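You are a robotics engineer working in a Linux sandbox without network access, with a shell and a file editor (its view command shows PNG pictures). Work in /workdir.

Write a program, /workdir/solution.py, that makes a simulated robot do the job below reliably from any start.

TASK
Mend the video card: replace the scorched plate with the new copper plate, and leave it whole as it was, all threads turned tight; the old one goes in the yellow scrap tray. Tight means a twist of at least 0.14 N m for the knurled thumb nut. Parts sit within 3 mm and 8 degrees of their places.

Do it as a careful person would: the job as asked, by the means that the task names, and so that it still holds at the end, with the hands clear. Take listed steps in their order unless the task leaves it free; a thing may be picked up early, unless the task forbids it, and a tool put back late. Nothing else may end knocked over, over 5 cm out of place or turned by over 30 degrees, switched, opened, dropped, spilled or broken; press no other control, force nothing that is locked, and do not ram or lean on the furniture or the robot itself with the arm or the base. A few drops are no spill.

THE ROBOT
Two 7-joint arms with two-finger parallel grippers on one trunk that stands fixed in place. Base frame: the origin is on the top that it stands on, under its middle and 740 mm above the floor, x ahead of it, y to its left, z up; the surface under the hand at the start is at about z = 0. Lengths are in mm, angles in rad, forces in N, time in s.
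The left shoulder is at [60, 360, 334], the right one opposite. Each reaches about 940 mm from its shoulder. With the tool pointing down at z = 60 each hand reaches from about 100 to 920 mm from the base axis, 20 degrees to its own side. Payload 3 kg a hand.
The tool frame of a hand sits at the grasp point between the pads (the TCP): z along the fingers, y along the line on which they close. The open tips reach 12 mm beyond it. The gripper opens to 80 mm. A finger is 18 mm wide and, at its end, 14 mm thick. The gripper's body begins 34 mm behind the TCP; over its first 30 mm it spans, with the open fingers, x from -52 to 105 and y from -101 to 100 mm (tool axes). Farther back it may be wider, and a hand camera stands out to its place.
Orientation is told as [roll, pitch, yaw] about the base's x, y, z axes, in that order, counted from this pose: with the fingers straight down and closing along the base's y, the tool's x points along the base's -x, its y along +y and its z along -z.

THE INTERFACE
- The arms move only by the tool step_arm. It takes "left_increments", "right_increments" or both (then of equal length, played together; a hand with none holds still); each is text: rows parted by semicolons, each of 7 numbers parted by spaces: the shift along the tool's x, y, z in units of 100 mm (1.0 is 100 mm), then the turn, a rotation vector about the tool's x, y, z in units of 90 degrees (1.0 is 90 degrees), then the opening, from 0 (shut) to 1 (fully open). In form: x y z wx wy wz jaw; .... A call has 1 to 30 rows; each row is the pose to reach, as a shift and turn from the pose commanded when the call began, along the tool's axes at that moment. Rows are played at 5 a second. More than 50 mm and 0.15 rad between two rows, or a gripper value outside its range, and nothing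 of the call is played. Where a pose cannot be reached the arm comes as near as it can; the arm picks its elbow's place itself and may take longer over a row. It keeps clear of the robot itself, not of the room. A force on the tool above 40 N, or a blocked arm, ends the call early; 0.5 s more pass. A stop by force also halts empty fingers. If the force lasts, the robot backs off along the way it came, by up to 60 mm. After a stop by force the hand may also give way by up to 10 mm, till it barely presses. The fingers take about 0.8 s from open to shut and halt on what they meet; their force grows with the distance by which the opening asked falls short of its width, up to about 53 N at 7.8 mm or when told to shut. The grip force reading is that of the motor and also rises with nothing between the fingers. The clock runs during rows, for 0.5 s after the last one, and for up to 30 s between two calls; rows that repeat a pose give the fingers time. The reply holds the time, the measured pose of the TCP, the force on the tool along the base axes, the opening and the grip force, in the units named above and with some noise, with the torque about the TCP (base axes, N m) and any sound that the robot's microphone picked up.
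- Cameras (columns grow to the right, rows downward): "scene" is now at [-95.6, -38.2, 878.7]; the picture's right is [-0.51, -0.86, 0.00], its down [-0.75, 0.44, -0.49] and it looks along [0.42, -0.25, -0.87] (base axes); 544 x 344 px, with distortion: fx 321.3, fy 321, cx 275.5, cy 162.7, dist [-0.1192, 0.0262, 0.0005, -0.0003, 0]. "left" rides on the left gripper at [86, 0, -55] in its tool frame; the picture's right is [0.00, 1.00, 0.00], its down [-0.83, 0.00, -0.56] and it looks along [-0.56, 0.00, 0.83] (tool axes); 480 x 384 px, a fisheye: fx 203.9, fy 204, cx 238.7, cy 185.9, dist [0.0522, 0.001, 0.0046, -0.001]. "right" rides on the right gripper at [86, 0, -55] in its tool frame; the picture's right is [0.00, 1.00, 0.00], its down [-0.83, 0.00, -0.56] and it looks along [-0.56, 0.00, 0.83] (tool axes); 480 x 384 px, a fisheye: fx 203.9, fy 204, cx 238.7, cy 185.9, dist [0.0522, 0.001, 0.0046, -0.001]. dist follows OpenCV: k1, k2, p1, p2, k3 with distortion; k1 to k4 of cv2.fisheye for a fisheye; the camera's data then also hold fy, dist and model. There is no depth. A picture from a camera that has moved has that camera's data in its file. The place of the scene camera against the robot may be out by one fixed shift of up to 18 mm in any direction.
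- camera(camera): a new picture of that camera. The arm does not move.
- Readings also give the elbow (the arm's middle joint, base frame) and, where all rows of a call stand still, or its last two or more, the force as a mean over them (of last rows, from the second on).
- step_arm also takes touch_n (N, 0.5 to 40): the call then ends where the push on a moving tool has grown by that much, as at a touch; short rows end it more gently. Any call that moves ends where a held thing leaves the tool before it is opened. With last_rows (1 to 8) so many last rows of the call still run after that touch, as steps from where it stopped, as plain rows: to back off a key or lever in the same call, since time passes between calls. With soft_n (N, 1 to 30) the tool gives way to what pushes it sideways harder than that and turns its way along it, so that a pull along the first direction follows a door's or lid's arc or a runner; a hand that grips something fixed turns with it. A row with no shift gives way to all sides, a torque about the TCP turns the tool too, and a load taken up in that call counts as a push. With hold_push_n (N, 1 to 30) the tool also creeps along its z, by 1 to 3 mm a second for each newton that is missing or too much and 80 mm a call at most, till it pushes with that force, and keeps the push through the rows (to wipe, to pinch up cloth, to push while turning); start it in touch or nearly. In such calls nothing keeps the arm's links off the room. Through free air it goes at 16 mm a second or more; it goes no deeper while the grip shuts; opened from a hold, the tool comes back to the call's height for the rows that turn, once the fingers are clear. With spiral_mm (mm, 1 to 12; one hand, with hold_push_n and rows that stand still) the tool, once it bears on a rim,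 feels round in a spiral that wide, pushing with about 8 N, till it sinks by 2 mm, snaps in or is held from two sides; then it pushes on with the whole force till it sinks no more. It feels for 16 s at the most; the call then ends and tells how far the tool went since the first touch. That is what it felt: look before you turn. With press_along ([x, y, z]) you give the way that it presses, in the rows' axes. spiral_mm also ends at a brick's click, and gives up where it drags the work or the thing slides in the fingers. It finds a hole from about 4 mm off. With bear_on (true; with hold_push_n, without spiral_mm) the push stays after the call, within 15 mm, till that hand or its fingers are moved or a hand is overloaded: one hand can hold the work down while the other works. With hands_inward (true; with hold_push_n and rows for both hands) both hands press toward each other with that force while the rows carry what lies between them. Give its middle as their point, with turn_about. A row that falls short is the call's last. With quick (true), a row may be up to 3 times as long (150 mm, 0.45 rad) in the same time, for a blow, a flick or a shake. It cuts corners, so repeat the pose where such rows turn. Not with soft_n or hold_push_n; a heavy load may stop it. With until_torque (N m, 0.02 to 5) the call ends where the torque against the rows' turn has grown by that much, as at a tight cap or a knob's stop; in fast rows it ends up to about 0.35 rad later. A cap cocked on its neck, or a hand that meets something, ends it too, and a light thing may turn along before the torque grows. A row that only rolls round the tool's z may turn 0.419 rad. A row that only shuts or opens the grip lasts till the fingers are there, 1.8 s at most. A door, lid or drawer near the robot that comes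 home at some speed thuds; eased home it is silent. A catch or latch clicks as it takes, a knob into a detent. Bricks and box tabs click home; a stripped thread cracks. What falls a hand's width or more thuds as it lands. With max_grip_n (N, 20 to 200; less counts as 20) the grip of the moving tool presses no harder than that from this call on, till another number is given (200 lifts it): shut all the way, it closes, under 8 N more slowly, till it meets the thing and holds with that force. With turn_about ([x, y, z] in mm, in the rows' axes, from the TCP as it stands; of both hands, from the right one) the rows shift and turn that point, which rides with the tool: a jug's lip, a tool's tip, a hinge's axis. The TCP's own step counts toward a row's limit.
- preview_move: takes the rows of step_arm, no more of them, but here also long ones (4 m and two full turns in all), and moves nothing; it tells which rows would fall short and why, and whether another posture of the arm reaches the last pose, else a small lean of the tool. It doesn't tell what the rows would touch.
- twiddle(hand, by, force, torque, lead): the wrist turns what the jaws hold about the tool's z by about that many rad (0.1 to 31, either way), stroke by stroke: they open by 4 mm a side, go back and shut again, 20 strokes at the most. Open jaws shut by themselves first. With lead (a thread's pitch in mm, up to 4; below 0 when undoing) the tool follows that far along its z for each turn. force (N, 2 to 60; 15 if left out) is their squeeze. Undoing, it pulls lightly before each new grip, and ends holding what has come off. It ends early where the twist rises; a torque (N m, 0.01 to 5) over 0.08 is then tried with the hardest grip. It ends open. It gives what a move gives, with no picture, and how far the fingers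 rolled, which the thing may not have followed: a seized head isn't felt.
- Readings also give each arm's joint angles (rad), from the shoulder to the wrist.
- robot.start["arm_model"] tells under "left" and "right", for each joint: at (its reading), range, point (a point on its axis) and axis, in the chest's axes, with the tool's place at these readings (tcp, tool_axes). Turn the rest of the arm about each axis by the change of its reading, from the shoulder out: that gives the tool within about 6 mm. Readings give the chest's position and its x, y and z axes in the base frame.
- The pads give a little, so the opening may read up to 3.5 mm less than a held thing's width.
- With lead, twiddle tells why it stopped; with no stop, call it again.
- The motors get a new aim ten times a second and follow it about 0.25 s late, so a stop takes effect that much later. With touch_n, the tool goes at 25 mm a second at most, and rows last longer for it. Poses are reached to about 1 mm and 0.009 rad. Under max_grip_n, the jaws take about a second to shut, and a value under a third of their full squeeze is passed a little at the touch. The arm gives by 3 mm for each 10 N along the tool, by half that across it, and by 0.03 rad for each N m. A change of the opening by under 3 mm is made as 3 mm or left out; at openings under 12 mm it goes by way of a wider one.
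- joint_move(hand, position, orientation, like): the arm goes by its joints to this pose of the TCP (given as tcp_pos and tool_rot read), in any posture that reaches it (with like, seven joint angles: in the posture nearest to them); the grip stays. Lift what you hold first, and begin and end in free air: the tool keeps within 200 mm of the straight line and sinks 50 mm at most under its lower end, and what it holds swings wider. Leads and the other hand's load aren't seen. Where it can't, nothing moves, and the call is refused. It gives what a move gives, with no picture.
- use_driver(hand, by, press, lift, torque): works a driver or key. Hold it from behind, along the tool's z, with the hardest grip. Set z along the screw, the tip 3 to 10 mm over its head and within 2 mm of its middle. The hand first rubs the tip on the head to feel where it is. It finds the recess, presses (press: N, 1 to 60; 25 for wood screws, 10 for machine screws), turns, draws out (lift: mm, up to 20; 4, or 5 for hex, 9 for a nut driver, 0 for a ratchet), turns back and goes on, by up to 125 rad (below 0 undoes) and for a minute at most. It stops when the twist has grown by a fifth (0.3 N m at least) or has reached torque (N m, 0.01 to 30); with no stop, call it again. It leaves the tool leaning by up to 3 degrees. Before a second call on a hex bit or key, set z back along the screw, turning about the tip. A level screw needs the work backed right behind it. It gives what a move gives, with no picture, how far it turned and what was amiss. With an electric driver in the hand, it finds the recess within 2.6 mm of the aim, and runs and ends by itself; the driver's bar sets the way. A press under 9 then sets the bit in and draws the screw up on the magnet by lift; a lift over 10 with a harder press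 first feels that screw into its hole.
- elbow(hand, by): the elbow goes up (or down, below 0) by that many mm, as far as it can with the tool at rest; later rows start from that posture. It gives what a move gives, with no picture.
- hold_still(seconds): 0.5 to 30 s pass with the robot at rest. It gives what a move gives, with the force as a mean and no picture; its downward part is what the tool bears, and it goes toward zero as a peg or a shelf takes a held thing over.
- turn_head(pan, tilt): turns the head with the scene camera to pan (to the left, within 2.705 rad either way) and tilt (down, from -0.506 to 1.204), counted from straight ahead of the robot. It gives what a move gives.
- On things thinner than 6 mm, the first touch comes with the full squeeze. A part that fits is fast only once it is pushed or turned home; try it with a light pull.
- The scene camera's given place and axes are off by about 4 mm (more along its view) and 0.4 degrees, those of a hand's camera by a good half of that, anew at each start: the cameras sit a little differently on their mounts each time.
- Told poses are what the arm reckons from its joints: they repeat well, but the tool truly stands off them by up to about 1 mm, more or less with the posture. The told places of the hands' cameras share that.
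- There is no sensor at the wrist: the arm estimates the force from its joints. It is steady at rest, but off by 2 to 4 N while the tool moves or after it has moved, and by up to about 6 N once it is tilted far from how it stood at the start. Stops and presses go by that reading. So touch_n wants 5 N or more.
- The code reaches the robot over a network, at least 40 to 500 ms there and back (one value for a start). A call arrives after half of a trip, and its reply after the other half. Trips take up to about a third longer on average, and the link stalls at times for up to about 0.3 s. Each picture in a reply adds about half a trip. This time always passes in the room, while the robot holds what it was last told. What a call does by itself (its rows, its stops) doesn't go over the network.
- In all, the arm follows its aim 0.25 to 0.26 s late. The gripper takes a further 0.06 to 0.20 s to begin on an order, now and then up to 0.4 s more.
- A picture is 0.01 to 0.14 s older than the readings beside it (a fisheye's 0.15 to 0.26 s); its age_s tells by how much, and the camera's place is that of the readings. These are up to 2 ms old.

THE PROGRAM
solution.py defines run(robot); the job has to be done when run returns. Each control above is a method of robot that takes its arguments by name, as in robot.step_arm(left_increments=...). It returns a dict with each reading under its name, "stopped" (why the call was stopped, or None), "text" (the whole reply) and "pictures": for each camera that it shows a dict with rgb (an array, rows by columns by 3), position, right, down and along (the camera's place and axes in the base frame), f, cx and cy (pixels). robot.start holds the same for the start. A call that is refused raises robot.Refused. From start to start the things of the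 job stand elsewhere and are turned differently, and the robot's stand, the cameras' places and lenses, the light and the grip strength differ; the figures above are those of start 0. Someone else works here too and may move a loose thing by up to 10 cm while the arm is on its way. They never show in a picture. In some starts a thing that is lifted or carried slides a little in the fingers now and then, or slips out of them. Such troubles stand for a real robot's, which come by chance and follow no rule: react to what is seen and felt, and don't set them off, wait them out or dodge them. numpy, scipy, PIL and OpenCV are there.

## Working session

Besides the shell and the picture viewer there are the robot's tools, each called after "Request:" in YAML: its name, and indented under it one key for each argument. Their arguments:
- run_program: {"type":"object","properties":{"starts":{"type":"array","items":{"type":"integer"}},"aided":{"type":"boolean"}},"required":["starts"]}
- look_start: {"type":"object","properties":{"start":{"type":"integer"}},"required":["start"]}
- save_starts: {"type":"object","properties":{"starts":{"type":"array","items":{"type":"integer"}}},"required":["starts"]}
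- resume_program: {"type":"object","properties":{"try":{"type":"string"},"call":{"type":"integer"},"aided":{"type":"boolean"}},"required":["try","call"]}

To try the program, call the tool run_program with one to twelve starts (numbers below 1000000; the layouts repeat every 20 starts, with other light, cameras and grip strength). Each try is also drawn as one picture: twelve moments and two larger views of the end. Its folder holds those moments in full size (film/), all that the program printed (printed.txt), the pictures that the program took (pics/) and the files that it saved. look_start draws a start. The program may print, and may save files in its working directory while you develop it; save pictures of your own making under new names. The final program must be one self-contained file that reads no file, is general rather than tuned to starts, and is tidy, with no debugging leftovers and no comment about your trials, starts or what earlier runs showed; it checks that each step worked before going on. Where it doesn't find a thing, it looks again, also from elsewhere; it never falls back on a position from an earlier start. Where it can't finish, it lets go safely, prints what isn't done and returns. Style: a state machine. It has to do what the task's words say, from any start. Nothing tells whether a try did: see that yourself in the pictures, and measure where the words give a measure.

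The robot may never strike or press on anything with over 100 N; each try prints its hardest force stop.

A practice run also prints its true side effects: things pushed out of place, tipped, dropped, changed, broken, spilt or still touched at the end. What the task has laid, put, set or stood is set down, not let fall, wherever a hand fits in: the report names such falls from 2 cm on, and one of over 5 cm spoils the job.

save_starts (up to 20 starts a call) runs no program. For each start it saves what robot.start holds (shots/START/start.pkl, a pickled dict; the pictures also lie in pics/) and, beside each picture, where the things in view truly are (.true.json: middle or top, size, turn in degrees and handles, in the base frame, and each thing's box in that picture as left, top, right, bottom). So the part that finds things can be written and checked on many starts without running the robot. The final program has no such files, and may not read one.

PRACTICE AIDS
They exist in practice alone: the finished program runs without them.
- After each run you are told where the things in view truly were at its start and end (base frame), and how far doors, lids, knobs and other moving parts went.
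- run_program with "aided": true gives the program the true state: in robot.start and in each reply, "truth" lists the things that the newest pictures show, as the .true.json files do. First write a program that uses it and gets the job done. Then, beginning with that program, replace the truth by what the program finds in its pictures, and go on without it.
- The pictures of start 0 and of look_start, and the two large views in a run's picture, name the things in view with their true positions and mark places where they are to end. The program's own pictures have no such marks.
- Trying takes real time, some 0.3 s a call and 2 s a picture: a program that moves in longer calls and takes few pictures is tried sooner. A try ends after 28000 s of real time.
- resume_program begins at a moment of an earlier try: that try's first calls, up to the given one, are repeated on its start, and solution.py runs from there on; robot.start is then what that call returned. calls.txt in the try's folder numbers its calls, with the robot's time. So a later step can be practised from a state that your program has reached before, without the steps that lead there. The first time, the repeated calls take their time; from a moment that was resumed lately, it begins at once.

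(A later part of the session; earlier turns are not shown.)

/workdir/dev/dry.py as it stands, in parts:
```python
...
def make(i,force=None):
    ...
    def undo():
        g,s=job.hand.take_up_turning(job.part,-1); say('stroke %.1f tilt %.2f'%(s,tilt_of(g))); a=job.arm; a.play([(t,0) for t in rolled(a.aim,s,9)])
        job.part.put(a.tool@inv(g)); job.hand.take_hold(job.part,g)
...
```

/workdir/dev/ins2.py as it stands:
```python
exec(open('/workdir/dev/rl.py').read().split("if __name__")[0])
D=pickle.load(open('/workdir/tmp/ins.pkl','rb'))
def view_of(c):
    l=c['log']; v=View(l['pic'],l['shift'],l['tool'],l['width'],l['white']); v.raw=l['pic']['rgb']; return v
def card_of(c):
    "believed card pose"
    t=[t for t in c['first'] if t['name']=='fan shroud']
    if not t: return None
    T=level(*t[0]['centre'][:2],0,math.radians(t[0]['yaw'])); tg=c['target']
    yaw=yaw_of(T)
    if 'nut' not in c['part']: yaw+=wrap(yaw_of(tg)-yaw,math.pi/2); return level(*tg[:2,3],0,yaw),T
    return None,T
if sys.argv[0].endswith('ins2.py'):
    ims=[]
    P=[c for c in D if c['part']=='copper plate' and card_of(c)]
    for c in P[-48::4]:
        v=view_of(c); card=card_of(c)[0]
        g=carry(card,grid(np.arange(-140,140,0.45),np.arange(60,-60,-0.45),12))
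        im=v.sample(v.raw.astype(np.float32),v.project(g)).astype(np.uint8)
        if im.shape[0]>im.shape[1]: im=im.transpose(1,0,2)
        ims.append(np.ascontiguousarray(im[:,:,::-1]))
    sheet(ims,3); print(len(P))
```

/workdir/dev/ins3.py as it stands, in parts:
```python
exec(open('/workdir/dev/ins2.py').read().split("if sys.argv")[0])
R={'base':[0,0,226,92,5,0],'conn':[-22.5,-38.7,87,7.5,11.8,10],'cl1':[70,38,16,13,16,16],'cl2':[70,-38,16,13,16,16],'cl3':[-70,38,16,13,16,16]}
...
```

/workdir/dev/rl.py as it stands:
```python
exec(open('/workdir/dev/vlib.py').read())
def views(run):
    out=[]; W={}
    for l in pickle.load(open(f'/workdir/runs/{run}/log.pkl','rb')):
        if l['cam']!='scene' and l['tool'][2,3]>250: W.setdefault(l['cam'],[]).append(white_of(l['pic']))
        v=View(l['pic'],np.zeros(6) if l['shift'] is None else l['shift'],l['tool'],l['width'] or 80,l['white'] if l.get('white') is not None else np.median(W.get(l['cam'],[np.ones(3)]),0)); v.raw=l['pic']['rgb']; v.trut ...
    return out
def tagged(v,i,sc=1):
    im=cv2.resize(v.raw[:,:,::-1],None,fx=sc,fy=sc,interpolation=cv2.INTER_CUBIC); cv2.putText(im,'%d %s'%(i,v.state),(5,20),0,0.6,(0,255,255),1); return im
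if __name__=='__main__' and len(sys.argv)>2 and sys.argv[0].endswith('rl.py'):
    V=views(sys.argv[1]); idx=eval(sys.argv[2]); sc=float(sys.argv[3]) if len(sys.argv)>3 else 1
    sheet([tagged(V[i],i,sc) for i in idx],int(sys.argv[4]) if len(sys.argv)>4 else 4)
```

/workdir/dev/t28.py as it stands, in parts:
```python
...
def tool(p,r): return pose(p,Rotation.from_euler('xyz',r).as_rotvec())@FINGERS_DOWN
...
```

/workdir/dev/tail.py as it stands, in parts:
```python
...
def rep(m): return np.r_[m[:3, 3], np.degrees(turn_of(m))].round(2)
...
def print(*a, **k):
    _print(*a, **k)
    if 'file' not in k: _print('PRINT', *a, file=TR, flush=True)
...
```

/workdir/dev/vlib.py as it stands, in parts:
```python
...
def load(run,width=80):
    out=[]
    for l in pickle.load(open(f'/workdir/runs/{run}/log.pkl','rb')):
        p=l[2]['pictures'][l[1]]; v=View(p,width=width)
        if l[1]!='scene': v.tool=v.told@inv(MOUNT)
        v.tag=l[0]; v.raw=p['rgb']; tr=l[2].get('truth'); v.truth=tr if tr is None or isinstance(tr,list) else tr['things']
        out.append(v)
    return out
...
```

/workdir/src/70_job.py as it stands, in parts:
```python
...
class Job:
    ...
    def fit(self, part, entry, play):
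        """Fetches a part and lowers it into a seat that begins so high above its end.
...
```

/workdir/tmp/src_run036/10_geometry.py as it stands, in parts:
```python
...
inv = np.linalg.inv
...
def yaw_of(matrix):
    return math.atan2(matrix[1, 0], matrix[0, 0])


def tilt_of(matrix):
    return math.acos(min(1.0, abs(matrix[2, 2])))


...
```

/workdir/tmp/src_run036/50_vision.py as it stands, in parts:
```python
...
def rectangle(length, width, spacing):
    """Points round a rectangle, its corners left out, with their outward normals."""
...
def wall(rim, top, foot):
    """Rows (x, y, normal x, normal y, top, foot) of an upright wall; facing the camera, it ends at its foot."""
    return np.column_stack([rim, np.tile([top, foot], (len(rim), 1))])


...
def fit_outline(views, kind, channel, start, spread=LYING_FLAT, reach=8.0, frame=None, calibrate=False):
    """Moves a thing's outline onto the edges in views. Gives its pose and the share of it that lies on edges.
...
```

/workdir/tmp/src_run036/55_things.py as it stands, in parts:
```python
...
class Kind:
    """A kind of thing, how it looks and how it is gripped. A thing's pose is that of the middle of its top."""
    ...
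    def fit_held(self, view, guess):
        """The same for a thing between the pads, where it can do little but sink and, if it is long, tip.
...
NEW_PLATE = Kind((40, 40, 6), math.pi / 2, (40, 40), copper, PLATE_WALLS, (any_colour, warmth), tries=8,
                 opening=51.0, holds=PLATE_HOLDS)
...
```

```bash
cd /workdir && cat > dev/ins4.py <<'EOF'
exec(open('/workdir/dev/ins2.py').read().split("if sys.argv")[0])
def card_walls():
    base = rectangle(226, 92, 6)
    walls = [wall(base[base[:, 2] == 0], 5, 0), wall(rectangle(87, 8, 4) + (-23, -38.5, 0, 0), 11.8, 10)]
    walls += [wall(rectangle(16, 13, 4) + (x, y, 0, 0), 16, 16) for x, y in ((70, 37), (70, -37), (-70, 37))]
    walls += [wall(rectangle(12, 14, 4) + (x, y, 0, 0), 13, 13) for x in (-52, -36, 36, 52) for y in (-16, 16)]
    return np.vstack(walls)
CARD=Kind((226,92,0),2*math.pi,(0,0),blue,card_walls(),(any_colour,))
part=sys.argv[1]; out=[]
for c in D:
    if c['part']!=part or not card_of(c): continue
    v=view_of(c); card=card_of(c)[0]; kind=globals()[c['kind']]
    pl,q=kind.fit_held(v,v.tool@c['held']); held=inv(v.tool)@pl
    p,qc,_=fit_outline([v],CARD,any_colour,card,(3,3,2,.004,.004,.01),4.0)
    tgt=p@inv(card)@c['target']
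    e0=inv(c['target'])@c['tool']@c['held']; e1=inv(tgt)@c['tool']@held; e2=inv(tgt)@c['tool']@c['held']
    R=(inv(card)@c['target'])[:3,:3]
    f=lambda e:np.r_[R@e[:3,3],np.degrees(yaw_of(e))]
    out.append([f(e0),f(e1),f(e2)])
    print(c['run'],'S' if c['spiral'] else ' ','tilt %.2f'%tilt_of(v.tool),'q %.2f %.2f'%(q,qc),'old',f(e0).round(1),'new',f(e1).round(1),'card',rep(inv(card)@p).round(1))
o=np.array(out); print('rms',np.sqrt((o**2).mean(0))); print('90%',np.percentile(np.abs(o),90,axis=0))
EOF
OMP_NUM_THREADS=1 python3 dev/ins4.py "copper plate"
```

```text
033_start1 S tilt 0.62 q 0.96 0.89 old [-0.9  0.7  1.3  0.4] new [-0.4 -0.3  2.5  0.6] card [ 0.1  0.3 -0.1 -0.   0.  -0.2]
033_start100 S tilt 0.58 q 0.85 0.88 old [-0.2  1.7  0.7  0.7] new [-0.1  0.9  1.4  0.5] card [-0.4  0.1  0.1  0.1 -0.  -0.1]
033_start102 S tilt 0.62 q 0.98 0.90 old [-0.5 -0.2  0.5  0.3] new [ 0.  -0.2  2.4  0.6] card [-0.4 -0.4 -0.8 -0.1  0.  -0.2]
033_start104   tilt 0.45 q 0.72 0.86 old [ 0.5  0.3  1.4 -0. ] new [0.  0.1 2.7 0.2] card [ 0.5  0.2 -0.2 -0.  -0.  -0. ]
033_start105   tilt 0.40 q 0.98 0.70 old [ 0.6  0.3 -0.   0.1] new [-0.3  0.1  0.6  0.1] card [ 0.2 -0.2  0.4  0.1 -0.1  0. ]
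033_start111 S tilt 0.58 q 0.87 0.95 old [ 0.5 -0.8  0.4  0.7] new [0.3 0.1 1.2 1.1] card [-0.   0.1 -0.  -0.   0.  -0.2]
033_start113 S tilt 0.58 q 0.87 0.88 old [ 0.5 -3.7  1.3 -0.1] new [ 2.3 -5.4  2.4  0.9] card [-0.8  1.8 -0.1 -0.   0.   0. ]
033_start113 S tilt 0.58 q 0.96 0.89 old [ 1.4  2.6  1.3 -0.2] new [ 0.1 -0.3  2.8  0.5] card [-0.2  2.4  0.6 -0.   0.  -0. ]
033_start16 S tilt 0.00 q 0.88 0.51 old [0.4 0.8 0.  0.1] new [-0.6  0.6  1.   0.2] card [ 0.7  0.8 -0.7  0.   0.  -0.3]
033_start3 S tilt 0.58 q 0.91 0.89 old [-2.6  0.9  0.8  0.8] new [-0.3 -0.4  0.7  0.6] card [-1.3 -0.4  0.6  0.  -0.1 -0.1]
033_start35 S tilt 0.41 q 0.98 0.72 old [-0.7  0.2 -0.6 -0.2] new [-0.2  0.2 -0.4 -0.1] card [ 0.1 -0.   0.2  0.   0.1  0. ]
033_start6 S tilt 0.62 q 1.00 0.87 old [ 0.5  0.6  0.8 -0.2] new [0.3 0.4 2.1 0.3] card [ 0.3  0.1 -0.2 -0.1  0.  -0.1]
034_start1 S tilt 0.62 q 1.00 0.91 old [-1.2  0.1  0.9  0.4] new [-0.4 -0.3  1.9  0.1] card [-0.2  0.4  0.1 -0.   0.  -0. ]
034_start104   tilt 0.45 q 0.80 0.89 old [-0.1  0.2  1.1 -0.2] new [-0.1  0.2  2.2  0.4] card [-0.2 -0.5  0.2 -0.1 -0.1 -0.1]
034_start105   tilt 0.40 q 1.00 0.68 old [0.4 0.3 0.  0.3] new [-0.5  0.   0.9  0.3] card [ 0.5 -0.   0.4  0.1 -0.1  0. ]
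034_start12   tilt 0.20 q 0.98 0.59 old [ 0.3  0.2 -0.2  0.2] new [ 0.1  0.2 -0.2  0.3] card [ 0.3 -0.2 -0.   0.1 -0.   0.1]
034_start13   tilt 0.45 q 0.71 0.89 old [-0.2  0.8  1.  -0.1] new [-0.2  0.   2.2  0.4] card [-0.   0.1  0.4 -0.1  0.  -0.2]
034_start15   tilt 0.29 q 0.98 0.75 old [ 0.3 -0.1  0.7 -0.1] new [-0.  -0.9  0.2 -0.7] card [ 0.2  0.3 -0.7 -0.1 -0.   0.2]
034_start19 S tilt 0.00 q 0.72 0.58 old [2.6 0.4 0.  0.1] new [ 1.1  0.3  1.  -0. ] card [-0.6  0.4  0.   0.1  0.2 -0. ]
034_start2 S tilt 0.62 q 1.00 0.90 old [-1.1 -0.2  0.4 -0.2] new [-0.4  0.   1.8  0.6] card [-0.4  0.1 -0.1 -0.   0.  -0.2]
034_start5   tilt 0.40 q 0.93 0.67 old [ 1.2  0.1 -0.3 -0.1] new [ 0.2 -0.4  0.4  0. ] card [ 0.3 -0.2  0.6  0.1 -0.1 -0. ]
034_start7 S tilt 0.20 q 0.80 0.61 old [ 1.  -0.4 -0.2  0.2] new [ 0.4 -0.2  0.8  0.2] card [-0.  -0.2  0.1  0.1  0.1 -0. ]
034_start9   tilt 0.57 q 0.96 0.91 old [-0.6  0.3  0.7  0.2] new [ 0.2  0.1  2.6 -0. ] card [-0.1 -0.  -0.8 -0.1 -0.  -0. ]
036_start120   tilt 0.30 q 0.89 0.87 old [-0.5  0.9  0.5 -0.1] new [ 0.  -0.3  2.5  0. ] card [-0.4  0.3 -0.2 -0.2  0.  -0. ]
036_start121 S tilt 0.62 q 0.98 0.94 old [ 1.3  1.3  0.5 -0.2] new [0.5 0.4 1.7 0.2] card [-0.3  0.1  0.1 -0.1 -0.  -0. ]
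036_start122 S tilt 0.62 q 1.00 0.89 old [-1.1  0.8  1.1  1. ] new [0.1 0.2 2.2 1. ] card [-0.6  0.5 -0.4 -0.  -0.  -0. ]
036_start123 S tilt 0.62 q 1.00 0.93 old [-1.2  0.3  0.9  0.5] new [-0.4 -0.4  2.8  0.1] card [-0.1  0.2 -0.6 -0.1  0.  -0.1]
036_start124 S tilt 0.50 q 0.88 0.70 old [-0.8 -0.7 -0.2 -0. ] new [-0.5 -0.8  0.5  0.2] card [-0.1  0.1 -0.2  0.1 -0.  -0.1]
036_start125 S tilt 0.40 q 0.98 0.66 old [ 0.6 -1.   0.1  0.1] new [ 0.2 -0.5  0.5  0.1] card [ 0.2 -0.3  0.4  0.1 -0.  -0. ]
036_start130   tilt 0.45 q 0.87 0.91 old [ 0.4 -0.2  0.2 -0.3] new [-0.   0.1  1.2 -0. ] card [-0.3  0.   0.  -0.  -0.  -0.1]
036_start131   tilt 0.62 q 1.00 0.81 old [ 0.1  0.2  1.  -0.2] new [-0.1 -0.4  2.3 -0.2] card [-0.4  0.1 -0.1 -0.1  0.  -0.1]
036_start135 S tilt 0.00 q 0.70 0.51 old [0.5 0.6 0.1 0. ] new [ 0.3  0.4  0.9 -0.1] card [-0.3  0.2 -0.1  0.1  0.1 -0.1]
036_start136 S tilt 0.00 q 1.00 0.63 old [-1.4  1.9 -0.1  0.3] new [-0.4  0.4  0.8  0. ] card [-0.6  1.5 -0.2  0.  -0.   0.2]
036_start138 S tilt 0.58 q 0.87 0.93 old [ 1.2  0.3  0.6 -0.1] new [ 0.5 -0.3  1.  -0. ] card [ 0.1  0.2  0.3 -0.  -0.  -0.2]
036_start139 S tilt 0.01 q 0.88 0.55 old [ 0.6 -1.   0.1 -0. ] new [ 1.3 -0.5  0.7 -0.1] card [-0.9  0.5  0.4  0.   0.   0.2]
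039_start109 S tilt 0.58 q 0.85 0.92 old [ 1.  -1.1  0.1 -1. ] new [ 1.2 -0.2  2.7 -0.7] card [ 0.  -1.1 -1.8 -0.1  0.1 -0.2]
039_start113 S tilt 0.58 q 0.80 0.85 old [ 2.9 -0.   0.9 -0.5] new [ 0.8  0.1  2.1 -0.2] card [ 0.8  0.5 -1.1  0.   0.1 -0.2]
039_start118 S tilt 0.57 q 0.87 0.85 old [-0.9  1.4  0.9  0.1] new [-0.   0.2  2.6  1.3] card [ 0.3  0.3 -0.5  0.   0.  -0.2]
039_start119 S tilt 0.00 q 0.68 0.57 old [-1.8 -1.  -0.1  0.3] new [ 0.1 -1.4  1.2 -0.1] card [-0.4  0.5  0.   0.1  0.1  0.1]
039_start122   tilt 0.62 q 1.00 0.90 old [-0.9  0.4  1.5 -0.2] new [-0.1 -0.5  2.5 -0.3] card [-0.7  0.6 -0.2 -0.  -0.1 -0. ]
039_start124 S tilt 0.45 q 0.72 0.87 old [-0.   0.4  1.3 -0.2] new [-0.4 -0.2  2.1  0.4] card [ 0.4  0.4 -0.4 -0.   0.  -0.2]
039_start125   tilt 0.40 q 1.00 0.65 old [ 0.8 -0.4  0.1  0. ] new [ 0.2  0.2  0.6 -0.2] card [ 0.4 -0.6  0.4  0.   0.  -0. ]
039_start130 S tilt 0.62 q 0.96 0.93 old [ 0.8  0.7  0.2 -0.4] new [0.1 0.2 1.9 0.2] card [-0.3 -0.1 -0.8 -0.1 -0.  -0.1]
039_start131   tilt 0.61 q 0.98 0.89 old [ 0.6  0.2  0.7 -0.2] new [ 0.2  0.   1.  -0.3] card [-0.4  0.2  0.4  0.1  0.1 -0. ]
039_start135 S tilt 0.00 q 0.69 0.53 old [ 0.4  0.5 -0.2  0. ] new [-0.   0.4  1.1  0.5] card [ 0.3  0.2 -0.4  0.1  0.1 -0. ]
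039_start136 S tilt 0.00 q 0.70 0.56 old [-0.2  1.4 -0.1  0.5] new [0.4 0.  1.5 0.2] card [-1.3  1.3 -0.7  0.   0.1  0.4]
039_start139 S tilt 0.00 q 0.95 0.56 old [ 0.4 -0.6  0.2  0. ] new [ 1.3 -0.   0.8 -0.1] card [-1.   0.4  0.5  0.   0.   0.1]
040_start106 S tilt 0.58 q 0.94 0.87 old [0.5 0.9 0.4 0.4] new [0.1 0.1 2.4 0.6] card [ 0.5  0.5 -0.5 -0.2  0.  -0.1]
040_start107   tilt 0.21 q 0.68 0.59 old [ 0.2 -0.1 -0.1 -0.2] new [-0.  -0.1  0.8 -0.1] card [-0.3  0.1 -0.2  0.   0.  -0. ]
040_start111 S tilt 0.62 q 0.98 0.93 old [ 0.6 -1.   0.8 -0.6] new [ 0.4 -0.5  1.2 -0.1] card [-0.   0.2  0.9  0.1 -0.  -0. ]
040_start122   tilt 0.63 q 1.00 0.89 old [-0.8  0.6  0.7  0.1] new [ 0.3 -0.   1.8  0.3] card [-1.   0.3 -0.3 -0.  -0.1 -0.1]
040_start124 S tilt 0.45 q 0.82 0.70 old [-1.  -0.8  1.3 -0. ] new [ 0.2 -0.7  2.5  0.2] card [-0.6  0.2 -0.   0.1 -0.1 -0. ]
040_start125 S tilt 0.40 q 1.00 0.63 old [ 1.1 -0.9  0.2 -0.2] new [ 0.7 -0.2  0.4 -0.2] card [ 0.4 -0.9  0.3  0.1  0.   0. ]
040_start130 S tilt 0.62 q 0.96 0.96 old [ 1.1  0.4  0.4 -0.5] new [0.5 0.3 1.2 0.1] card [-0.1 -0.1 -0.1  0.  -0.1 -0.2]
040_start135   tilt 0.00 q 0.85 0.54 old [ 0.6 -0.1  0.  -0.1] new [ 1.4  0.   0.4 -0.1] card [-0.1 -0.  -0.5  0.1  0.1  0. ]
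040_start136 S tilt 0.00 q 0.66 0.60 old [-0.4  1.7 -0.2 -0.2] new [ 1.1  0.3  0.6 -0.5] card [-1.4  1.4 -0.5  0.   0.2  0.4]
040_start54 S tilt 0.58 q 0.85 0.85 old [0.3 1.8 1.2 1.1] new [0.1 0.4 1.2 0.9] card [ 0.5  0.8  0.7 -0.  -0.  -0.1]
040_start57 S tilt 0.62 q 1.00 0.78 old [-0.2 -0.3  1.1 -1.1] new [ 0.3  0.1  2.1 -0.3] card [-0.3  0.1 -0.5 -0.   0.  -0.1]
rms [[0.98 0.98 0.71 0.4 ]
 [0.58 0.81 1.69 0.43]
 [0.93 0.95 0.92 0.41]]
90% [[1.34 1.51 1.27 0.74]
 [1.11 0.65 2.54 0.66]
 [1.38 1.13 1.54 0.85]]
```

```bash
cd /workdir && OMP_NUM_THREADS=1 python3 dev/ins4.py "heat sink" | tail -48 & cd /workdir && OMP_NUM_THREADS=1 python3 dev/ins4.py "shroud" > tmp/sh.txt; wait; tail -46 tmp/sh.txt
```

```text
034_start12   tilt 0.15 q 0.98 0.26 old [-0.5  0.3  0.1  0.2] new [-2.1 -0.4 -0.4  0.2] card [ 1.3  0.2  1.1  0.  -0.1  0.2]
034_start13   tilt 0.30 q 0.86 0.23 old [ 0.  -0.   0.1  0.1] new [-2.2 -0.8 -0.1  0.4] card [ 1.3  1.4  1.3 -0.   0.  -0.2]
034_start15   tilt 0.20 q 0.85 0.24 old [0.3 0.1 1.5 0.1] new [-1.   1.4 -1.2 -0. ] card [ 1.1 -0.8  3.   0.   0.1  0. ]
034_start19   tilt 0.15 q 0.93 0.27 old [-0.1  0.  -0.2  0.1] new [ 0.9 -0.9 -0.9  0.5] card [-0.8  0.7  1.7 -0.  -0.  -0.5]
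034_start5   tilt 0.15 q 0.92 0.24 old [ 0.   0.2  0.1 -0. ] new [-0.1 -0.7  0.8  0.2] card [-0.2  0.4  0.5 -0.1  0.1  0.2]
034_start7   tilt 0.15 q 0.86 0.26 old [0.6 0.  0.4 0.1] new [ 1.7 -0.1 -0.4  0.3] card [-0.8  0.7  1.4 -0.  -0.  -0.3]
034_start9   tilt 0.20 q 0.94 0.21 old [-0.1 -0.9  0.3  0. ] new [-1.1 -0.4 -0.1  0.1] card [ 1.2 -0.5  0.7 -0.  -0.   0.1]
036_start120   tilt 0.29 q 0.85 0.23 old [-0.2  0.2  0.3  0.3] new [-0.3  0.8  2.   0.1] card [ 0.2  0.4 -0.6  0.  -0.1 -0.1]
036_start121   tilt 0.20 q 0.91 0.20 old [-0.9 -0.   1.9  0.1] new [ 0.2 -0.1  1.   0.1] card [-0.8 -0.   1.  -0.  -0.1 -0.1]
036_start122 S tilt 0.30 q 0.87 0.20 old [-0.3 -0.6  0.2  1.1] new [-0.4 -0.5 -1.5  1.9] card [-0.7  0.8  2.2  0.   0.1 -0.6]
036_start123   tilt 0.30 q 0.90 0.19 old [ 0.7  0.2 -0.  -0.1] new [ 0.6  2.   0.5 -0.2] card [ 0.4 -1.5  0.5 -0.  -0.1  0.3]
036_start124   tilt 0.20 q 0.89 0.18 old [ 0.5 -0.4  0.3 -0.1] new [-0.5  0.7 -0.  -0.7] card [ 0.9 -1.   0.3  0.  -0.1  0.6]
036_start125   tilt 0.15 q 0.93 0.21 old [-0.6 -0.1  0.  -0.3] new [0.1 1.1 0.2 0.2] card [-0.4 -1.1  0.8 -0.   0.1 -0.5]
036_start130 S tilt 0.30 q 0.85 0.21 old [0.2 0.7 0.2 0.7] new [-1.1 -1.   3.8  0.2] card [ 1.4  1.2 -2.8 -0.  -0.1  0.8]
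036_start131   tilt 0.20 q 0.86 0.18 old [-0.4  0.   0.2  0.1] new [-2.5 -0.3  0.6  0.1] card [ 1.8 -0.3 -0.1  0.   0.  -0.6]
036_start135   tilt 0.20 q 0.95 0.17 old [0.2 0.8 0.2 0. ] new [-0.2 -0.1 -0.2  0.6] card [-0.1  0.3  0.8  0.   0.  -0.5]
036_start136 S tilt 0.15 q 0.93 0.28 old [-1.2  0.7  0.2  0. ] new [ 0.9 -0.9 -0.7  0.1] card [-2.1  1.4  1.3 -0.   0.1  0.4]
036_start138   tilt 0.30 q 0.84 0.21 old [ 0.4 -0.3  0.5  0.1] new [ 0.7 -2.1  1.3 -0.3] card [-1.5  1.7 -0.1 -0.   0.  -0.2]
036_start139   tilt 0.15 q 0.92 0.26 old [-0.1 -0.3  0.   0.1] new [ 0.1  0.6 -1.3  0.5] card [-0.2 -0.4  2.5 -0.1 -0.  -0.1]
039_start109   tilt 0.20 q 0.91 0.20 old [-0.1 -0.5  0.2 -0. ] new [-0.8  0.2  0.9  0.2] card [ 0.9 -0.8 -0.7 -0.  -0.  -0.4]
039_start113 S tilt 0.30 q 0.85 0.17 old [ 1.4 -0.9 -1.2 -0.1] new [ 0.8  1.4 -3.   1.2] card [-0.  -2.1  1.9 -0.  -0.  -0.7]
039_start118   tilt 0.31 q 0.83 0.15 old [ 0.1 -0.2  0.6 -0. ] new [-0.3 -0.4  0.5  0.2] card [ 0.1  0.5 -0.2  0.   0.   0.2]
039_start119   tilt 0.15 q 0.92 0.31 old [ 0.1 -0.2  0.3  0. ] new [ 0.3  0.6 -0.9  0.1] card [ 0.3  0.4  2.2 -0.1  0.  -0.2]
039_start122 S tilt 0.30 q 0.85 0.18 old [-1.1 -0.2  0.4  0.1] new [-2.   1.2  3.6  0.5] card [ 0.  -0.3 -2.2 -0.  -0.  -0.3]
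039_start124   tilt 0.20 q 0.90 0.21 old [0.1 0.1 0.3 0.1] new [-0.1  0.9  0.4 -0.5] card [-0.3 -0.2  0.2  0.  -0.1  0.1]
039_start125   tilt 0.15 q 0.91 0.20 old [ 0.3 -0.5  0.4 -0. ] new [0.4 0.5 0.5 0.3] card [-0.1 -0.9  0.7 -0.1  0.1 -0.4]
039_start130 S tilt 0.30 q 0.88 0.16 old [ 0.3 -0.3  0.9 -0.5] new [-0.1 -2.5  4.4 -0.5] card [ 0.7  1.7 -2.9 -0.  -0.1  0.4]
039_start131   tilt 0.20 q 0.86 0.23 old [0.1 0.4 0.2 0. ] new [-2.8  0.7  0.6  0.1] card [ 2.4 -0.8  0.2 -0.1  0.1 -0.2]
039_start135   tilt 0.21 q 0.86 0.19 old [-0.5  0.2 -0.   0.1] new [-2.3 -1.   0.8  0.5] card [ 1.4  0.5  0.4 -0.  -0.1 -0.4]
039_start136 S tilt 0.15 q 0.88 0.27 old [-0.2  1.2  0.3  0.6] new [-0.3 -1.3 -0.5  0.9] card [-0.3  2.2  0.2  0.  -0.1 -0.4]
039_start139   tilt 0.15 q 0.92 0.23 old [-0.3 -0.1  0.3 -0.2] new [-0.3  1.  -0.4  0.1] card [ 0.1 -0.3  2.3  0.  -0.  -0.2]
040_start106   tilt 0.15 q 0.92 0.27 old [ 0.3  0.2  0.1 -0.1] new [ 1.2  0.3  0.1 -0.3] card [-0.2 -0.3  1.   0.   0.1  0.2]
040_start107   tilt 0.15 q 0.99 0.26 old [-0.3 -0.1  0.5  0.1] new [0.4 1.1 1.3 1. ] card [-1.3 -1.2  0.1 -0.   0.1 -0.9]
040_start111 S tilt 0.30 q 0.87 0.22 old [ 1.7 -1.   0.6  0.1] new [ 2.5  2.3  1.6 -0.1] card [-1.  -2.   0.1  0.  -0.   0.4]
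040_start122 S tilt 0.29 q 0.85 0.17 old [-0.1 -0.7  0.3  0.4] new [-0.5  0.8  0.9  0.6] card [-0.2 -0.8 -0.1  0.  -0.  -0.5]
040_start124   tilt 0.20 q 0.94 0.18 old [ 0.3 -0.2  0.   0.1] new [-0.8  0.8  2.3 -0.2] card [ 0.6 -0.9 -1.6 -0.   0.  -0. ]
040_start125   tilt 0.15 q 0.94 0.19 old [-0.5  0.   0.3 -0. ] new [-1.9  0.1 -0.1 -0.2] card [ 1.7  0.   1.  -0.  -0.   0.3]
040_start130   tilt 0.30 q 0.89 0.18 old [ 0.6  0.5  0.1 -0. ] new [ 0.7 -1.4  0.9 -0.1] card [-0.4  1.8 -0.1 -0.   0.   0.2]
040_start135   tilt 0.20 q 0.83 0.20 old [0.3 0.5 0.5 0.2] new [-0.7 -1.2  0.   0.9] card [ 0.3  1.   1.   0.   0.  -0.6]
040_start136 S tilt 0.15 q 0.98 0.29 old [-0.4  0.8 -0.2  0.4] new [-0.2 -1.9 -0.1  0.9] card [-0.3  2.3  0.5 -0.   0.  -0.6]
040_start54 S tilt 0.20 q 0.86 0.18 old [1.6 1.7 0.8 0.3] new [ 1.4  2.   0.1 -0.4] card [ 0.4 -0.6  1.8  0.   0.1 -0.1]
040_start57 S tilt 0.30 q 0.91 0.14 old [ 1.9 -1.2  0.2 -0.2] new [1.3 1.5 1.4 0.4] card [-0.7 -1.4 -0.5  0.   0.  -0.2]
rms [[0.73 0.56 0.51 0.28]
 [1.33 1.11 1.37 0.55]
 [1.35 1.   1.31 0.56]]
90% [[1.29 0.91 0.76 0.42]
 [2.37 1.96 2.2  0.87]
 [2.31 1.61 2.11 0.94]]
034_start15   tilt 0.23 q 0.99 0.17 old [-0.1 -0.1  0.4 -0. ] new [-0.5  0.4 -0.3 -0.4] card [ 0.2 -0.   1.   0.  -0.   0.2]
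034_start19   tilt 0.00 q 0.97 0.28 old [-0.5  0.1 -0.1 -0. ] new [-1.7 -0.4  0.1 -0. ] card [ 0.7 -0.1  0.  -0.  -0.2 -0.1]
034_start5   tilt 0.00 q 0.97 0.31 old [ 0.1  0.3 -0.  -0.1] new [-0.4 -0.1  0.3  0. ] card [ 0.8  0.1  0.3 -0.1 -0.2 -0.1]
034_start7   tilt 0.00 q 0.96 0.29 old [-0.3  0.5 -0.1  0.3] new [-0.1  0.6 -0.6  0.3] card [ 0.5  0.4  0.9 -0.  -0.1 -0.1]
034_start9 S tilt 0.01 q 0.99 0.32 old [-2.  -0.   1.7 -0.3] new [-2.   0.6  0.4 -0.8] card [ 0.8 -0.5 -0.2 -0.  -0.2  0.1]
036_start120 S tilt 0.25 q 1.00 0.28 old [-1.4 -0.3  0.3  0.2] new [-0.   0.5  1.1  0.1] card [-0.2 -0.2  0.2 -0.1 -0.  -0.2]
036_start121 S tilt 0.40 q 0.90 0.33 old [ 0.2 -0.6  1.6  0.3] new [2.  0.4 3.2 0.7] card [-1.5 -1.1 -0.9  0.  -0.1 -0.3]
036_start122 S tilt 0.25 q 1.00 0.27 old [-0.3 -0.6 -0.   0.2] new [ 0.1 -0.2  1.5 -0.2] card [ 0.1 -0.  -0.8  0.  -0.   0.1]
036_start123 S tilt 0.25 q 1.00 0.29 old [-0.7  0.1 -0.6  0.2] new [-0.  -0.4 -0.2 -0.3] card [ 0.2 -0.1  0.4  0.  -0.   0.1]
036_start124   tilt 0.00 q 0.97 0.30 old [ 0.3  0.2 -0.2 -0.1] new [-0.6  0.5 -0.4 -0.3] card [ 0.4  0.   0.1  0.  -0.1  0. ]
036_start125   tilt 0.00 q 0.94 0.30 old [-0.3 -0.2 -0.2 -0.1] new [-1.4  0.6 -0.3 -0.3] card [ 1.4 -0.5  1.1 -0.   0.   0. ]
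036_start130   tilt 0.25 q 1.00 0.25 old [-0.3  0.3  0.1 -0. ] new [-1.1 -0.4 -0.3  0.6] card [-0.   0.2  0.8  0.   0.  -0.1]
036_start131   tilt 0.29 q 0.99 0.28 old [-0.7 -0.   0.5  0.1] new [ 0.6 -0.5  0.8  0.4] card [-0.6 -0.4 -0.4  0.  -0.1 -0.1]
036_start135   tilt 0.00 q 0.99 0.29 old [-0.2  0.5  0.2 -0.2] new [ 1.4  0.3  0.9 -0.2] card [-2.5  0.   0.   0.   0.1 -0.2]
036_start136 S tilt 0.01 q 0.97 0.24 old [-1.   1.   0.1  0.7] new [-0.5 -0.6 -0.2  0.4] card [-0.4  1.8  0.3 -0.  -0.   0.1]
036_start138   tilt 0.20 q 0.91 0.39 old [-0.5 -0.   0.1  0.1] new [ 0.9 -0.2 -0.6  0.2] card [-1.4  0.4  1.3 -0.  -0.  -0.2]
036_start139   tilt 0.01 q 0.97 0.24 old [-0.  -0.  -0.   0.1] new [-1.4  0.6  1.   0.2] card [ 1.1 -0.  -0.  -0.  -0.1  0.1]
039_start109 S tilt 0.01 q 0.96 0.31 old [-0.4 -1.5  0.7 -0.4] new [-0.3  0.1 -0.1 -0.2] card [-0.6 -2.  -0.6 -0.  -0.   0.1]
039_start113 S tilt 0.26 q 0.99 0.35 old [ 2.7 -2.2 -0.2  0.4] new [ 1.6  0.3  0.6 -0.1] card [-1.  -2.1 -1.  -0.  -0.   0.3]
039_start118 S tilt 0.25 q 1.00 0.36 old [-3.5 -0.2 -6.7  0.7] new [-1.9 -0.2 -6.   0.4] card [ 0.3 -0.2 -0.8 -0.1 -0.1 -0.2]
039_start119 S tilt 0.00 q 0.95 0.33 old [-2.1 -0.4 -0.3  0.9] new [-2.5  0.2 -0.4  0.9] card [ 0.3  0.5  0.8 -0.  -0.1 -0. ]
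039_start122 S tilt 0.25 q 1.00 0.26 old [-1.6 -1.1  0.3 -0.4] new [-1.5 -0.7  2.  -0.5] card [-0.1  0.3 -1.2  0.   0.   0.2]
039_start124   tilt 0.01 q 0.99 0.27 old [ 0.2  0.1 -0.1  0.1] new [-1.   0.5 -0.6  0.1] card [ 0.7  0.1  0.2  0.  -0.2 -0.1]
039_start125   tilt 0.00 q 0.95 0.24 old [-0.7  0.3 -0.1  0. ] new [ 0.6  0.9  0.6 -0.1] card [-0.9 -0.2  0.2 -0.  -0.2 -0.2]
039_start130   tilt 0.25 q 1.00 0.27 old [-0.  -0.1  0.  -0.1] new [-1.5 -0.8 -0.6  0.4] card [ 0.4  0.1  1.1 -0.  -0.   0. ]
039_start131   tilt 0.25 q 0.94 0.36 old [-0.4  0.2 -0.1  0.3] new [-0.3 -0.3  1.3  0.3] card [ 0.2 -0.5 -0.8  0.   0.1  0.1]
039_start135   tilt 0.01 q 0.98 0.26 old [-0.2  0.  -0.1 -0.2] new [ 0.2 -0.3  0.9 -0.5] card [-1.2  0.  -0.9  0.  -0.   0.1]
039_start136 S tilt 0.01 q 0.99 0.21 old [-1.   1.4  1.5  0.7] new [-1.7 -0.3  0.5  0.5] card [ 0.5  1.3 -0.5  0.  -0.   0.2]
039_start139   tilt 0.00 q 0.97 0.25 old [ 0.1  0.   0.2 -0.1] new [-1.8  0.9  1.1 -0.2] card [ 1.2 -0.1 -0.2 -0.  -0.   0.1]
040_start106   tilt 0.01 q 0.95 0.27 old [-0.2 -0.1  0.2 -0. ] new [-1.4 -0.4  0.7  0.1] card [ 1.7  0.   0.2 -0.1 -0.1 -0.1]
040_start107   tilt 0.00 q 0.96 0.29 old [0.1 0.4 0.1 0.2] new [-0.2  0.6 -0.3  0.1] card [ 0.3  0.4  0.6 -0.  -0.1 -0.1]
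040_start111 S tilt 0.25 q 0.97 0.34 old [ 2.9 -0.5 -0.2 -0.3] new [1.3 0.6 1.4 0.4] card [ 0.  -0.1 -0.7 -0.  -0.  -0.2]
040_start122 S tilt 0.25 q 1.00 0.25 old [-0.2 -1.   0.4  0.4] new [-0.2 -1.5  2.5 -0.3] card [-0.2  0.5 -1.4 -0.   0.   0.2]
040_start124   tilt 0.00 q 0.99 0.28 old [-0.2  0.4  0.1 -0. ] new [-1.   0.6  0.4  0. ] card [ 0.5  0.   0.1 -0.  -0.1 -0.1]
040_start125 S tilt 0.01 q 0.94 0.32 old [-1.4  0.5  0.  -0.1] new [-3.7  1.4 -0.6 -0. ] card [ 2.3 -0.4  1.  -0.   0.1 -0.1]
040_start130   tilt 0.25 q 1.00 0.23 old [0.3 0.2 0.3 0.3] new [-0.8 -1.  -1.1  0.9] card [ 0.2  0.8  1.7  0.   0.  -0.2]
040_start135   tilt 0.15 q 0.96 0.29 old [ 0.1  0.6 -0.   0.1] new [2.3 0.4 0.8 0.2] card [-2.3 -0.  -0.4  0.  -0.1 -0.2]
040_start136 S tilt 0.00 q 0.97 0.25 old [-1.5  1.7 -0.   0.4] new [-1.  -0.2 -0.6  0.4] card [-0.2  1.7  0.7 -0.   0.   0.1]
040_start54   tilt 0.25 q 0.99 0.34 old [0.2 0.5 0.1 0. ] new [ 1.4 -0.1  1.8  0.1] card [-0.6 -0.5 -1.2 -0.  -0.  -0.2]
040_start57 S tilt 0.20 q 1.00 0.23 old [-0.3 -1.4 -1.9  0.2] new [-1.   0.4 -1.5 -0.1] card [ 1.2  0.  -0.2  0.  -0.  -0.2]
rms [[1.11 0.68 1.04 0.31]
 [1.33 0.61 1.28 0.35]
 [1.57 0.56 1.23 0.38]]
90% [[1.92 1.13 0.67 0.51]
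 [1.97 0.93 1.53 0.51]
 [2.72 0.94 1.63 0.58]]
```

```bash
cd /workdir && cat > dev/ins5.py <<'EOF'
exec(open('/workdir/dev/ins4.py').read().split("part=sys.argv")[0])
out=[]
for c in D:
    if c['part']!='copper plate' or not card_of(c): continue
    LOG=pickle.load(open(f"/workdir/runs/{c['run']}/log.pkl",'rb')); l=LOG[c['pic']+1]
    v=view_of(dict(log=l)); card,T=card_of(c); t=[t for t in l['truth'] if t['name']=='copper plate'][0]
    p,qc,_=fit_outline([v],CARD,any_colour,card,(3,3,2,.004,.004,.01),4.0)
    tgt=p@inv(card)@c['target']
    pl,q=NEW_PLATE.fit([v],tgt); pa,qa=NEW_PLATE.fit([v],tgt,(3,3,3,.1,.1,.1))
    over=(inv(c['target'])@c['tool']@c['held'])[2,3]
    print(c['run'],'S' if c['spiral'] else ' ','over %.1f'%over,'true',np.round(np.array(t['centre'])-T[:3,3]),t['tilt'],'q %.2f %.2f'%(q,qc),'flat',rep(inv(tgt)@pl)[[0,1,5]].round(1),'free',rep(inv(tgt)@pa).round(1))
EOF
OMP_NUM_THREADS=1 python3 dev/ins5.py
```

```text
033_start1 S over 1.3 true [ 0.  0. 17.] 0 q 0.98 0.89 flat [0.1 0.2 0. ] free [0.1 0.2 1.6 3.4 1.4 0.1]
033_start100 S over 0.7 true [ 0.  0. 17.] 0 q 0.90 0.90 flat [ 0.1 -0.4 -0.6] free [-0.1 -0.4  0.7 -1.9 -3.  -0.5]
033_start102 S over 0.5 true [ 0.  0. 17.] 0 q 0.88 0.83 flat [ 0.  -0.1  0.8] free [-0.5 -0.1  0.6 -0.3 -4.8  0.7]
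033_start104   over 1.4 true [ 0.  0. 17.] 0 q 0.86 0.97 flat [ 0.3 -0.4  0.4] free [ 0.2 -0.   1.3 -0.8 -1.3  0.5]
033_start105   over 0.0 true [ 0.  0. 17.] 0 q 0.94 0.93 flat [-0.1 -0.2  0.6] free [-0.1  1.   2.2 -6.7 -1.9  1. ]
033_start111 S over 0.4 true [ 0.  0. 17.] 0 q 0.92 0.88 flat [0.  0.1 1. ] free [ 0.1  0.1  2.2 -2.2 -0.6  1. ]
033_start113 S over 1.3 true [-5.  0. 19.] 6 q 0.63 0.83 flat [0.2 4.6 0.5] free [ 0.7  4.6  5.2  7.4 -0.8 -0.1]
033_start113 S over 1.3 true [ 0.  0. 17.] 0 q 0.98 0.83 flat [ 0.3 -0.2  0.1] free [ 0.4 -0.4  3.   3.3 -0.9 -0.6]
033_start16 S over -0.0 true [ 0.  0. 17.] 0 q 0.77 0.77 flat [-0.7  0.2  0.8] free [ 1.8  0.3  2.6 -0.1  5.9  0.1]
033_start3 S over 0.8 true [ 0.  0. 17.] 180 q 0.90 0.91 flat [ 0.1 -0.6  0.7] free [-0.2 -1.  -1.5  2.5 -3.   0.1]
033_start35 S over -0.6 true [ 0.  0. 17.] 0 q 0.98 0.92 flat [0.9 0.4 0.2] free [-0.2  0.3  2.1  2.2 -2.5  0.6]
033_start6 S over 0.8 true [ 0.  0. 17.] 0 q 0.95 0.88 flat [ 0.3 -0.1  1.5] free [ 0.2  0.2  2.6 -4.3 -0.   1. ]
034_start1 S over 0.9 true [ 0.  0. 17.] 0 q 0.92 0.89 flat [-0.4  0.4  0.4] free [-0.4  0.7  2.5  1.2  1.6  0.1]
034_start104   over 1.1 true [ 0.  0. 17.] 0 q 0.88 0.97 flat [-0.2 -0.2  1. ] free [-0.2  0.1  0.6 -3.  -0.9  1.1]
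034_start105   over 0.0 true [ 0.  0. 17.] 0 q 0.92 0.90 flat [-0.1 -0.2  0.2] free [-0.1 -0.4 -0.4 -8.2 -0.4  0. ]
034_start12   over -0.2 true [ 0.  0. 17.] 180 q 0.89 0.87 flat [ 0.  -0.1  1.4] free [ 0.   1.3  2.1 -1.3  0.4  0.6]
034_start13   over 1.0 true [ 0.  0. 17.] 0 q 0.98 0.72 flat [0.2 0.2 0.1] free [ 0.2  0.4  2.  -3.6 -0.4  0. ]
034_start15   over 0.7 true [ 0.  0. 17.] 0 q 0.86 0.93 flat [ 0.2 -0.8 -0.1] free [ 0.3  0.8  2.9 -0.3  1.  -0.8]
034_start19 S over 0.0 true [ 0.  0. 17.] 0 q 0.80 0.87 flat [-1.  -0.3 -0.3] free [ 1.2 -0.2  2.9  0.1  1.1 -0.1]Traceback (most recent call last):
  File "/workdir/dev/ins5.py", line 6, in <module>
    v=view_of(dict(log=l)); card,T=card_of(c); t=[t for t in l['truth'] if t['name']=='copper plate'][0]
                                                 ~~~~~~~~~~~~~~~~~~~~~~~~~~~~~~~~~~~~~~~~~~~~~~~~~~~~^^^
IndexError: list index out of range
```

```bash
cd /workdir && sed -i "s/t=\[t for t in l\['truth'\] if t\['name'\]=='copper plate'\]\[0\]/t=([t for t in l['truth'] if t['name']=='copper plate']+[dict(centre=[0,0,0],tilt=-1)])[0]/" dev/ins5.py && OMP_NUM_THREADS=1 python3 dev/ins5.py | tail -39 | cut -c1-100
```

```text
034_start2 S over 0.5 true [-245.  280.    0.] -1 q 0.98 0.92 flat [-0.2  0.2 -0.6] free [-0.2  0.1 
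034_start5   over -0.3 true [ 0.  0. 17.] 0 q 1.00 0.89 flat [-0.4 -0.   0.3] free [-0.5 -0.2  0.5 -
034_start7 S over -0.2 true [ 0.  0. 17.] 0 q 0.83 0.88 flat [-0.2 -1.1  1. ] free [-0.4  0.3  3.2 -
034_start9   over 0.7 true [ 0.  0. 17.] 0 q 0.86 0.89 flat [-0.2  0.1  0. ] free [ 0.3  0.4  1.9 -1
036_start120   over 0.5 true [ 0.  0. 17.] 0 q 0.98 0.94 flat [ 0.5 -0.  -0.3] free [ 0.5 -0.3  0.7 
036_start121 S over 0.5 true [ 0.  0. 17.] 0 q 0.88 0.91 flat [ 0.2 -0.1  1.4] free [0.2 0.1 3.  1.3
036_start122 S over 1.1 true [ 0.  0. 17.] 0 q 0.98 0.91 flat [0.1 0.1 0.6] free [ 0.1 -0.  -0.1  2.
036_start123 S over 0.9 true [ 0.  0. 17.] 0 q 1.00 0.91 flat [-0.3  0.8 -0.7] free [-0.3  1.1  2.9 
036_start124 S over -0.2 true [ 0.  1. 17.] 0 q 0.82 0.92 flat [ 0.5 -1.3 -0.2] free [ 0.6 -0.3  2. 
036_start125 S over 0.1 true [ 0.  0. 17.] 0 q 0.88 0.92 flat [-0.4 -0.9  0.2] free [-0.5 -0.1  2.7 
036_start130   over 0.2 true [ 0.  0. 17.] 0 q 1.00 0.87 flat [0.1 0.2 0. ] free [ 0.1  0.7  2.8  0.
036_start131   over 1.0 true [ 0.  0. 17.] 0 q 0.88 0.78 flat [ 0.2  0.4 -0. ] free [ 0.6  0.3  3.  
036_start135 S over 0.1 true [-1.  0. 17.] 0 q 0.65 0.89 flat [0.9 0.3 0.2] free [-1.   0.3  2.4 -1.
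036_start136 S over -0.1 true [ 0.  0. 17.] 0 q 0.74 0.82 flat [-0.5  0.5 -0.2] free [ 0.3  0.4  2. 
036_start138 S over 0.6 true [ 0.  0. 17.] 0 q 0.98 0.87 flat [-0.4 -0.1 -0.2] free [-0.4 -0.2  1.4 
036_start139 S over 0.1 true [ 0.  0. 17.] 0 q 0.95 0.85 flat [-0.8  0.2  0.3] free [-0.3  0.3  1.1 
039_start109 S over 0.1 true [ 0.  0. 17.] 0 q 0.97 0.96 flat [-0.3  0.4 -0.8] free [-0.4  0.8  0.9 
039_start113 S over 0.9 true [ 0.  0. 17.] 0 q 1.00 0.86 flat [-0.3 -0.1  0.2] free [-0.3 -0.4  2.5 
039_start118 S over 0.9 true [ 0.  0. 17.] 0 q 1.00 0.81 flat [ 0.1  0.  -0.3] free [ 0.2 -0.2  1.6 
039_start119 S over -0.1 true [ 0.  0. 17.] 0 q 0.74 0.85 flat [-0.1  0.4 -0.4] free [0.4 0.3 1.3 1.
039_start122   over 1.5 true [ 0.  0. 17.] 0 q 1.00 0.90 flat [ 0.2 -0.1 -0.4] free [ 0.1 -0.1  1.  
039_start124 S over 1.3 true [ 0.  1. 17.] 0 q 0.91 0.92 flat [0.2 0.3 0.6] free [-0.   0.9  1.2 -4.
039_start125   over 0.1 true [ 0.  0. 17.] 0 q 0.97 0.91 flat [ 0.1 -0.4 -0. ] free [ 0.2  0.2  1.6 
039_start130 S over 0.2 true [ 0.  0. 17.] 0 q 0.92 0.91 flat [ 0.4 -0.   0.4] free [ 0.3 -0.2  1.2 
039_start131   over 0.7 true [ 0.  0. 17.] 0 q 0.88 0.81 flat [ 0.8  0.1 -1.5] free [ 0.6  0.   3.  
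039_start135 S over -0.2 true [-1.  0. 17.] 0 q 0.68 0.87 flat [0.8 0.  0.7] free [-0.5  0.3  2.3 -0
039_start136 S over -0.1 true [ 1.  0. 17.] 0 q 0.72 0.86 flat [0.1 1.2 1.4] free [ 0.3 -0.2  2.4  0
039_start139 S over 0.2 true [ 0.  0. 17.] 0 q 0.72 0.87 flat [-1.4 -0.3 -0. ] free [ 0.  -0.3  1.8 
040_start106 S over 0.4 true [ 0.  0. 17.] 0 q 0.95 0.93 flat [-0.2 -0.1  0.8] free [-0.3 -0.  -0.3 
040_start107   over -0.1 true [ 0.  0. 17.] 0 q 0.80 0.87 flat [-0.  -1.1 -0.1] free [-0.1  0.4  2.5
040_start111 S over 0.8 true [ 0.  0. 17.] 0 q 0.94 0.87 flat [ 0.3  0.6 -0.2] free [ 0.2  0.3  1.4 
040_start122   over 0.7 true [ 0.  0. 17.] 0 q 0.94 0.90 flat [ 0.3 -0.4  0.2] free [ 0.2 -0.5  0.  
040_start124 S over 1.3 true [ 0.  0. 17.] 0 q 0.94 0.91 flat [ 0.  -1.  -0.2] free [ 0.2 -0.3  0.9 
040_start125 S over 0.2 true [ 0.  0. 17.] 0 q 0.91 0.90 flat [-0.3 -0.5  0.1] free [-0.3 -0.2  1.5 
040_start130 S over 0.4 true [ 0.  0. 17.] 0 q 0.96 0.91 flat [ 0.5 -0.4  0.3] free [ 0.5 -0.5  1.1 
040_start135   over -0.0 true [ 0.  0. 17.] 0 q 0.88 0.88 flat [ 1.2 -0.3  0. ] free [-0.2 -0.4  1.8
040_start136 S over -0.2 true [ 0.  0. 17.] 0 q 0.60 0.87 flat [-0.3  1.1 -0.4] free [-0.2 -1.   2.9
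040_start54 S over 1.2 true [ 0.  0. 17.] 0 q 0.96 0.78 flat [ 0.2 -0.3 -0.5] free [ 0.4 -0.3  1.   
040_start57 S over 1.1 true [ 0.  0. 17.] 0 q 0.90 0.79 flat [ 0.4  0.2 -0.8] free [ 0.2 -0.3  2.2  
```

```bash
cd /workdir && grep -n "^==\|PRINT" runs/040_start106/trace.txt | head -60
```

```text
1:== SURVEY None right t0
51:== UNDO_NUT first nut left t58
85:== PARK_NUT first nut left t148
90:PRINT Trouble at "take the thumb nuts off": the first nut slipped out of the fingers.
91:== RECOVER first nut left t156
997:== UNDO_NUT second nut left t273
1035:== PARK_NUT second nut left t381
1044:== PARK_COOLER shroud left t396
1071:== PARK_COOLER heat sink left t434
1096:== SCRAP_OLD_PLATE scorched plate left t473
1127:== FIT_NEW_PLATE copper plate left t514
1160:== SEAT_COOLER heat sink left t555
1195:PRINT Trouble at "put the heat sink and the shroud back": the heat sink does not go into its place.
1196:== RECOVER heat sink left t610
1205:== SEAT_COOLER heat sink left t626
1238:== SEAT_COOLER shroud left t666
1278:== SET_NUT second nut left t715
1308:== TIGHTEN_NUT second nut left t746
1358:PRINT The second nut is tight with 0.29 N m.
1359:== SET_NUT first nut left t868
1368:PRINT Trouble at "put the thumb nuts back": the first nut is not where it was.
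1369:== RECOVER first nut left t880
1747:== SET_NUT first nut left t909
1750:PRINT Trouble at "put the thumb nuts back": the arm found no way.
1751:== RECOVER first nut left t909
2131:== SET_NUT first nut right t1050
2134:PRINT Trouble at "put the thumb nuts back": the arm found no way.
2135:== RECOVER first nut right t1050
2490:== SET_NUT first nut left t1167
2493:PRINT Trouble at "put the thumb nuts back": the arm found no way.
2494:== RECOVER first nut left t1167
2496:PRINT Trouble at "put things right after a trouble": the first nut slipped out of the fingers.
2497:== RECOVER first nut left t1167
2895:PRINT Trouble at "put things right after a trouble": the arm found no way.
2896:== RECOVER first nut left t1226
3746:== SET_NUT first nut left t1392
3749:PRINT Trouble at "put the thumb nuts back": the arm found no way.
3750:== RECOVER first nut left t1392
5949:PRINT Trouble at "put things right after a trouble": the first nut is not to be seen.
5950:== RECOVER first nut left t1799
8437:== SET_NUT first nut left t2252
8440:PRINT Trouble at "put the thumb nuts back": the arm found no way.
8458:PRINT Not done: put the thumb nuts back; turn the thumb nuts tight; check the card.
```

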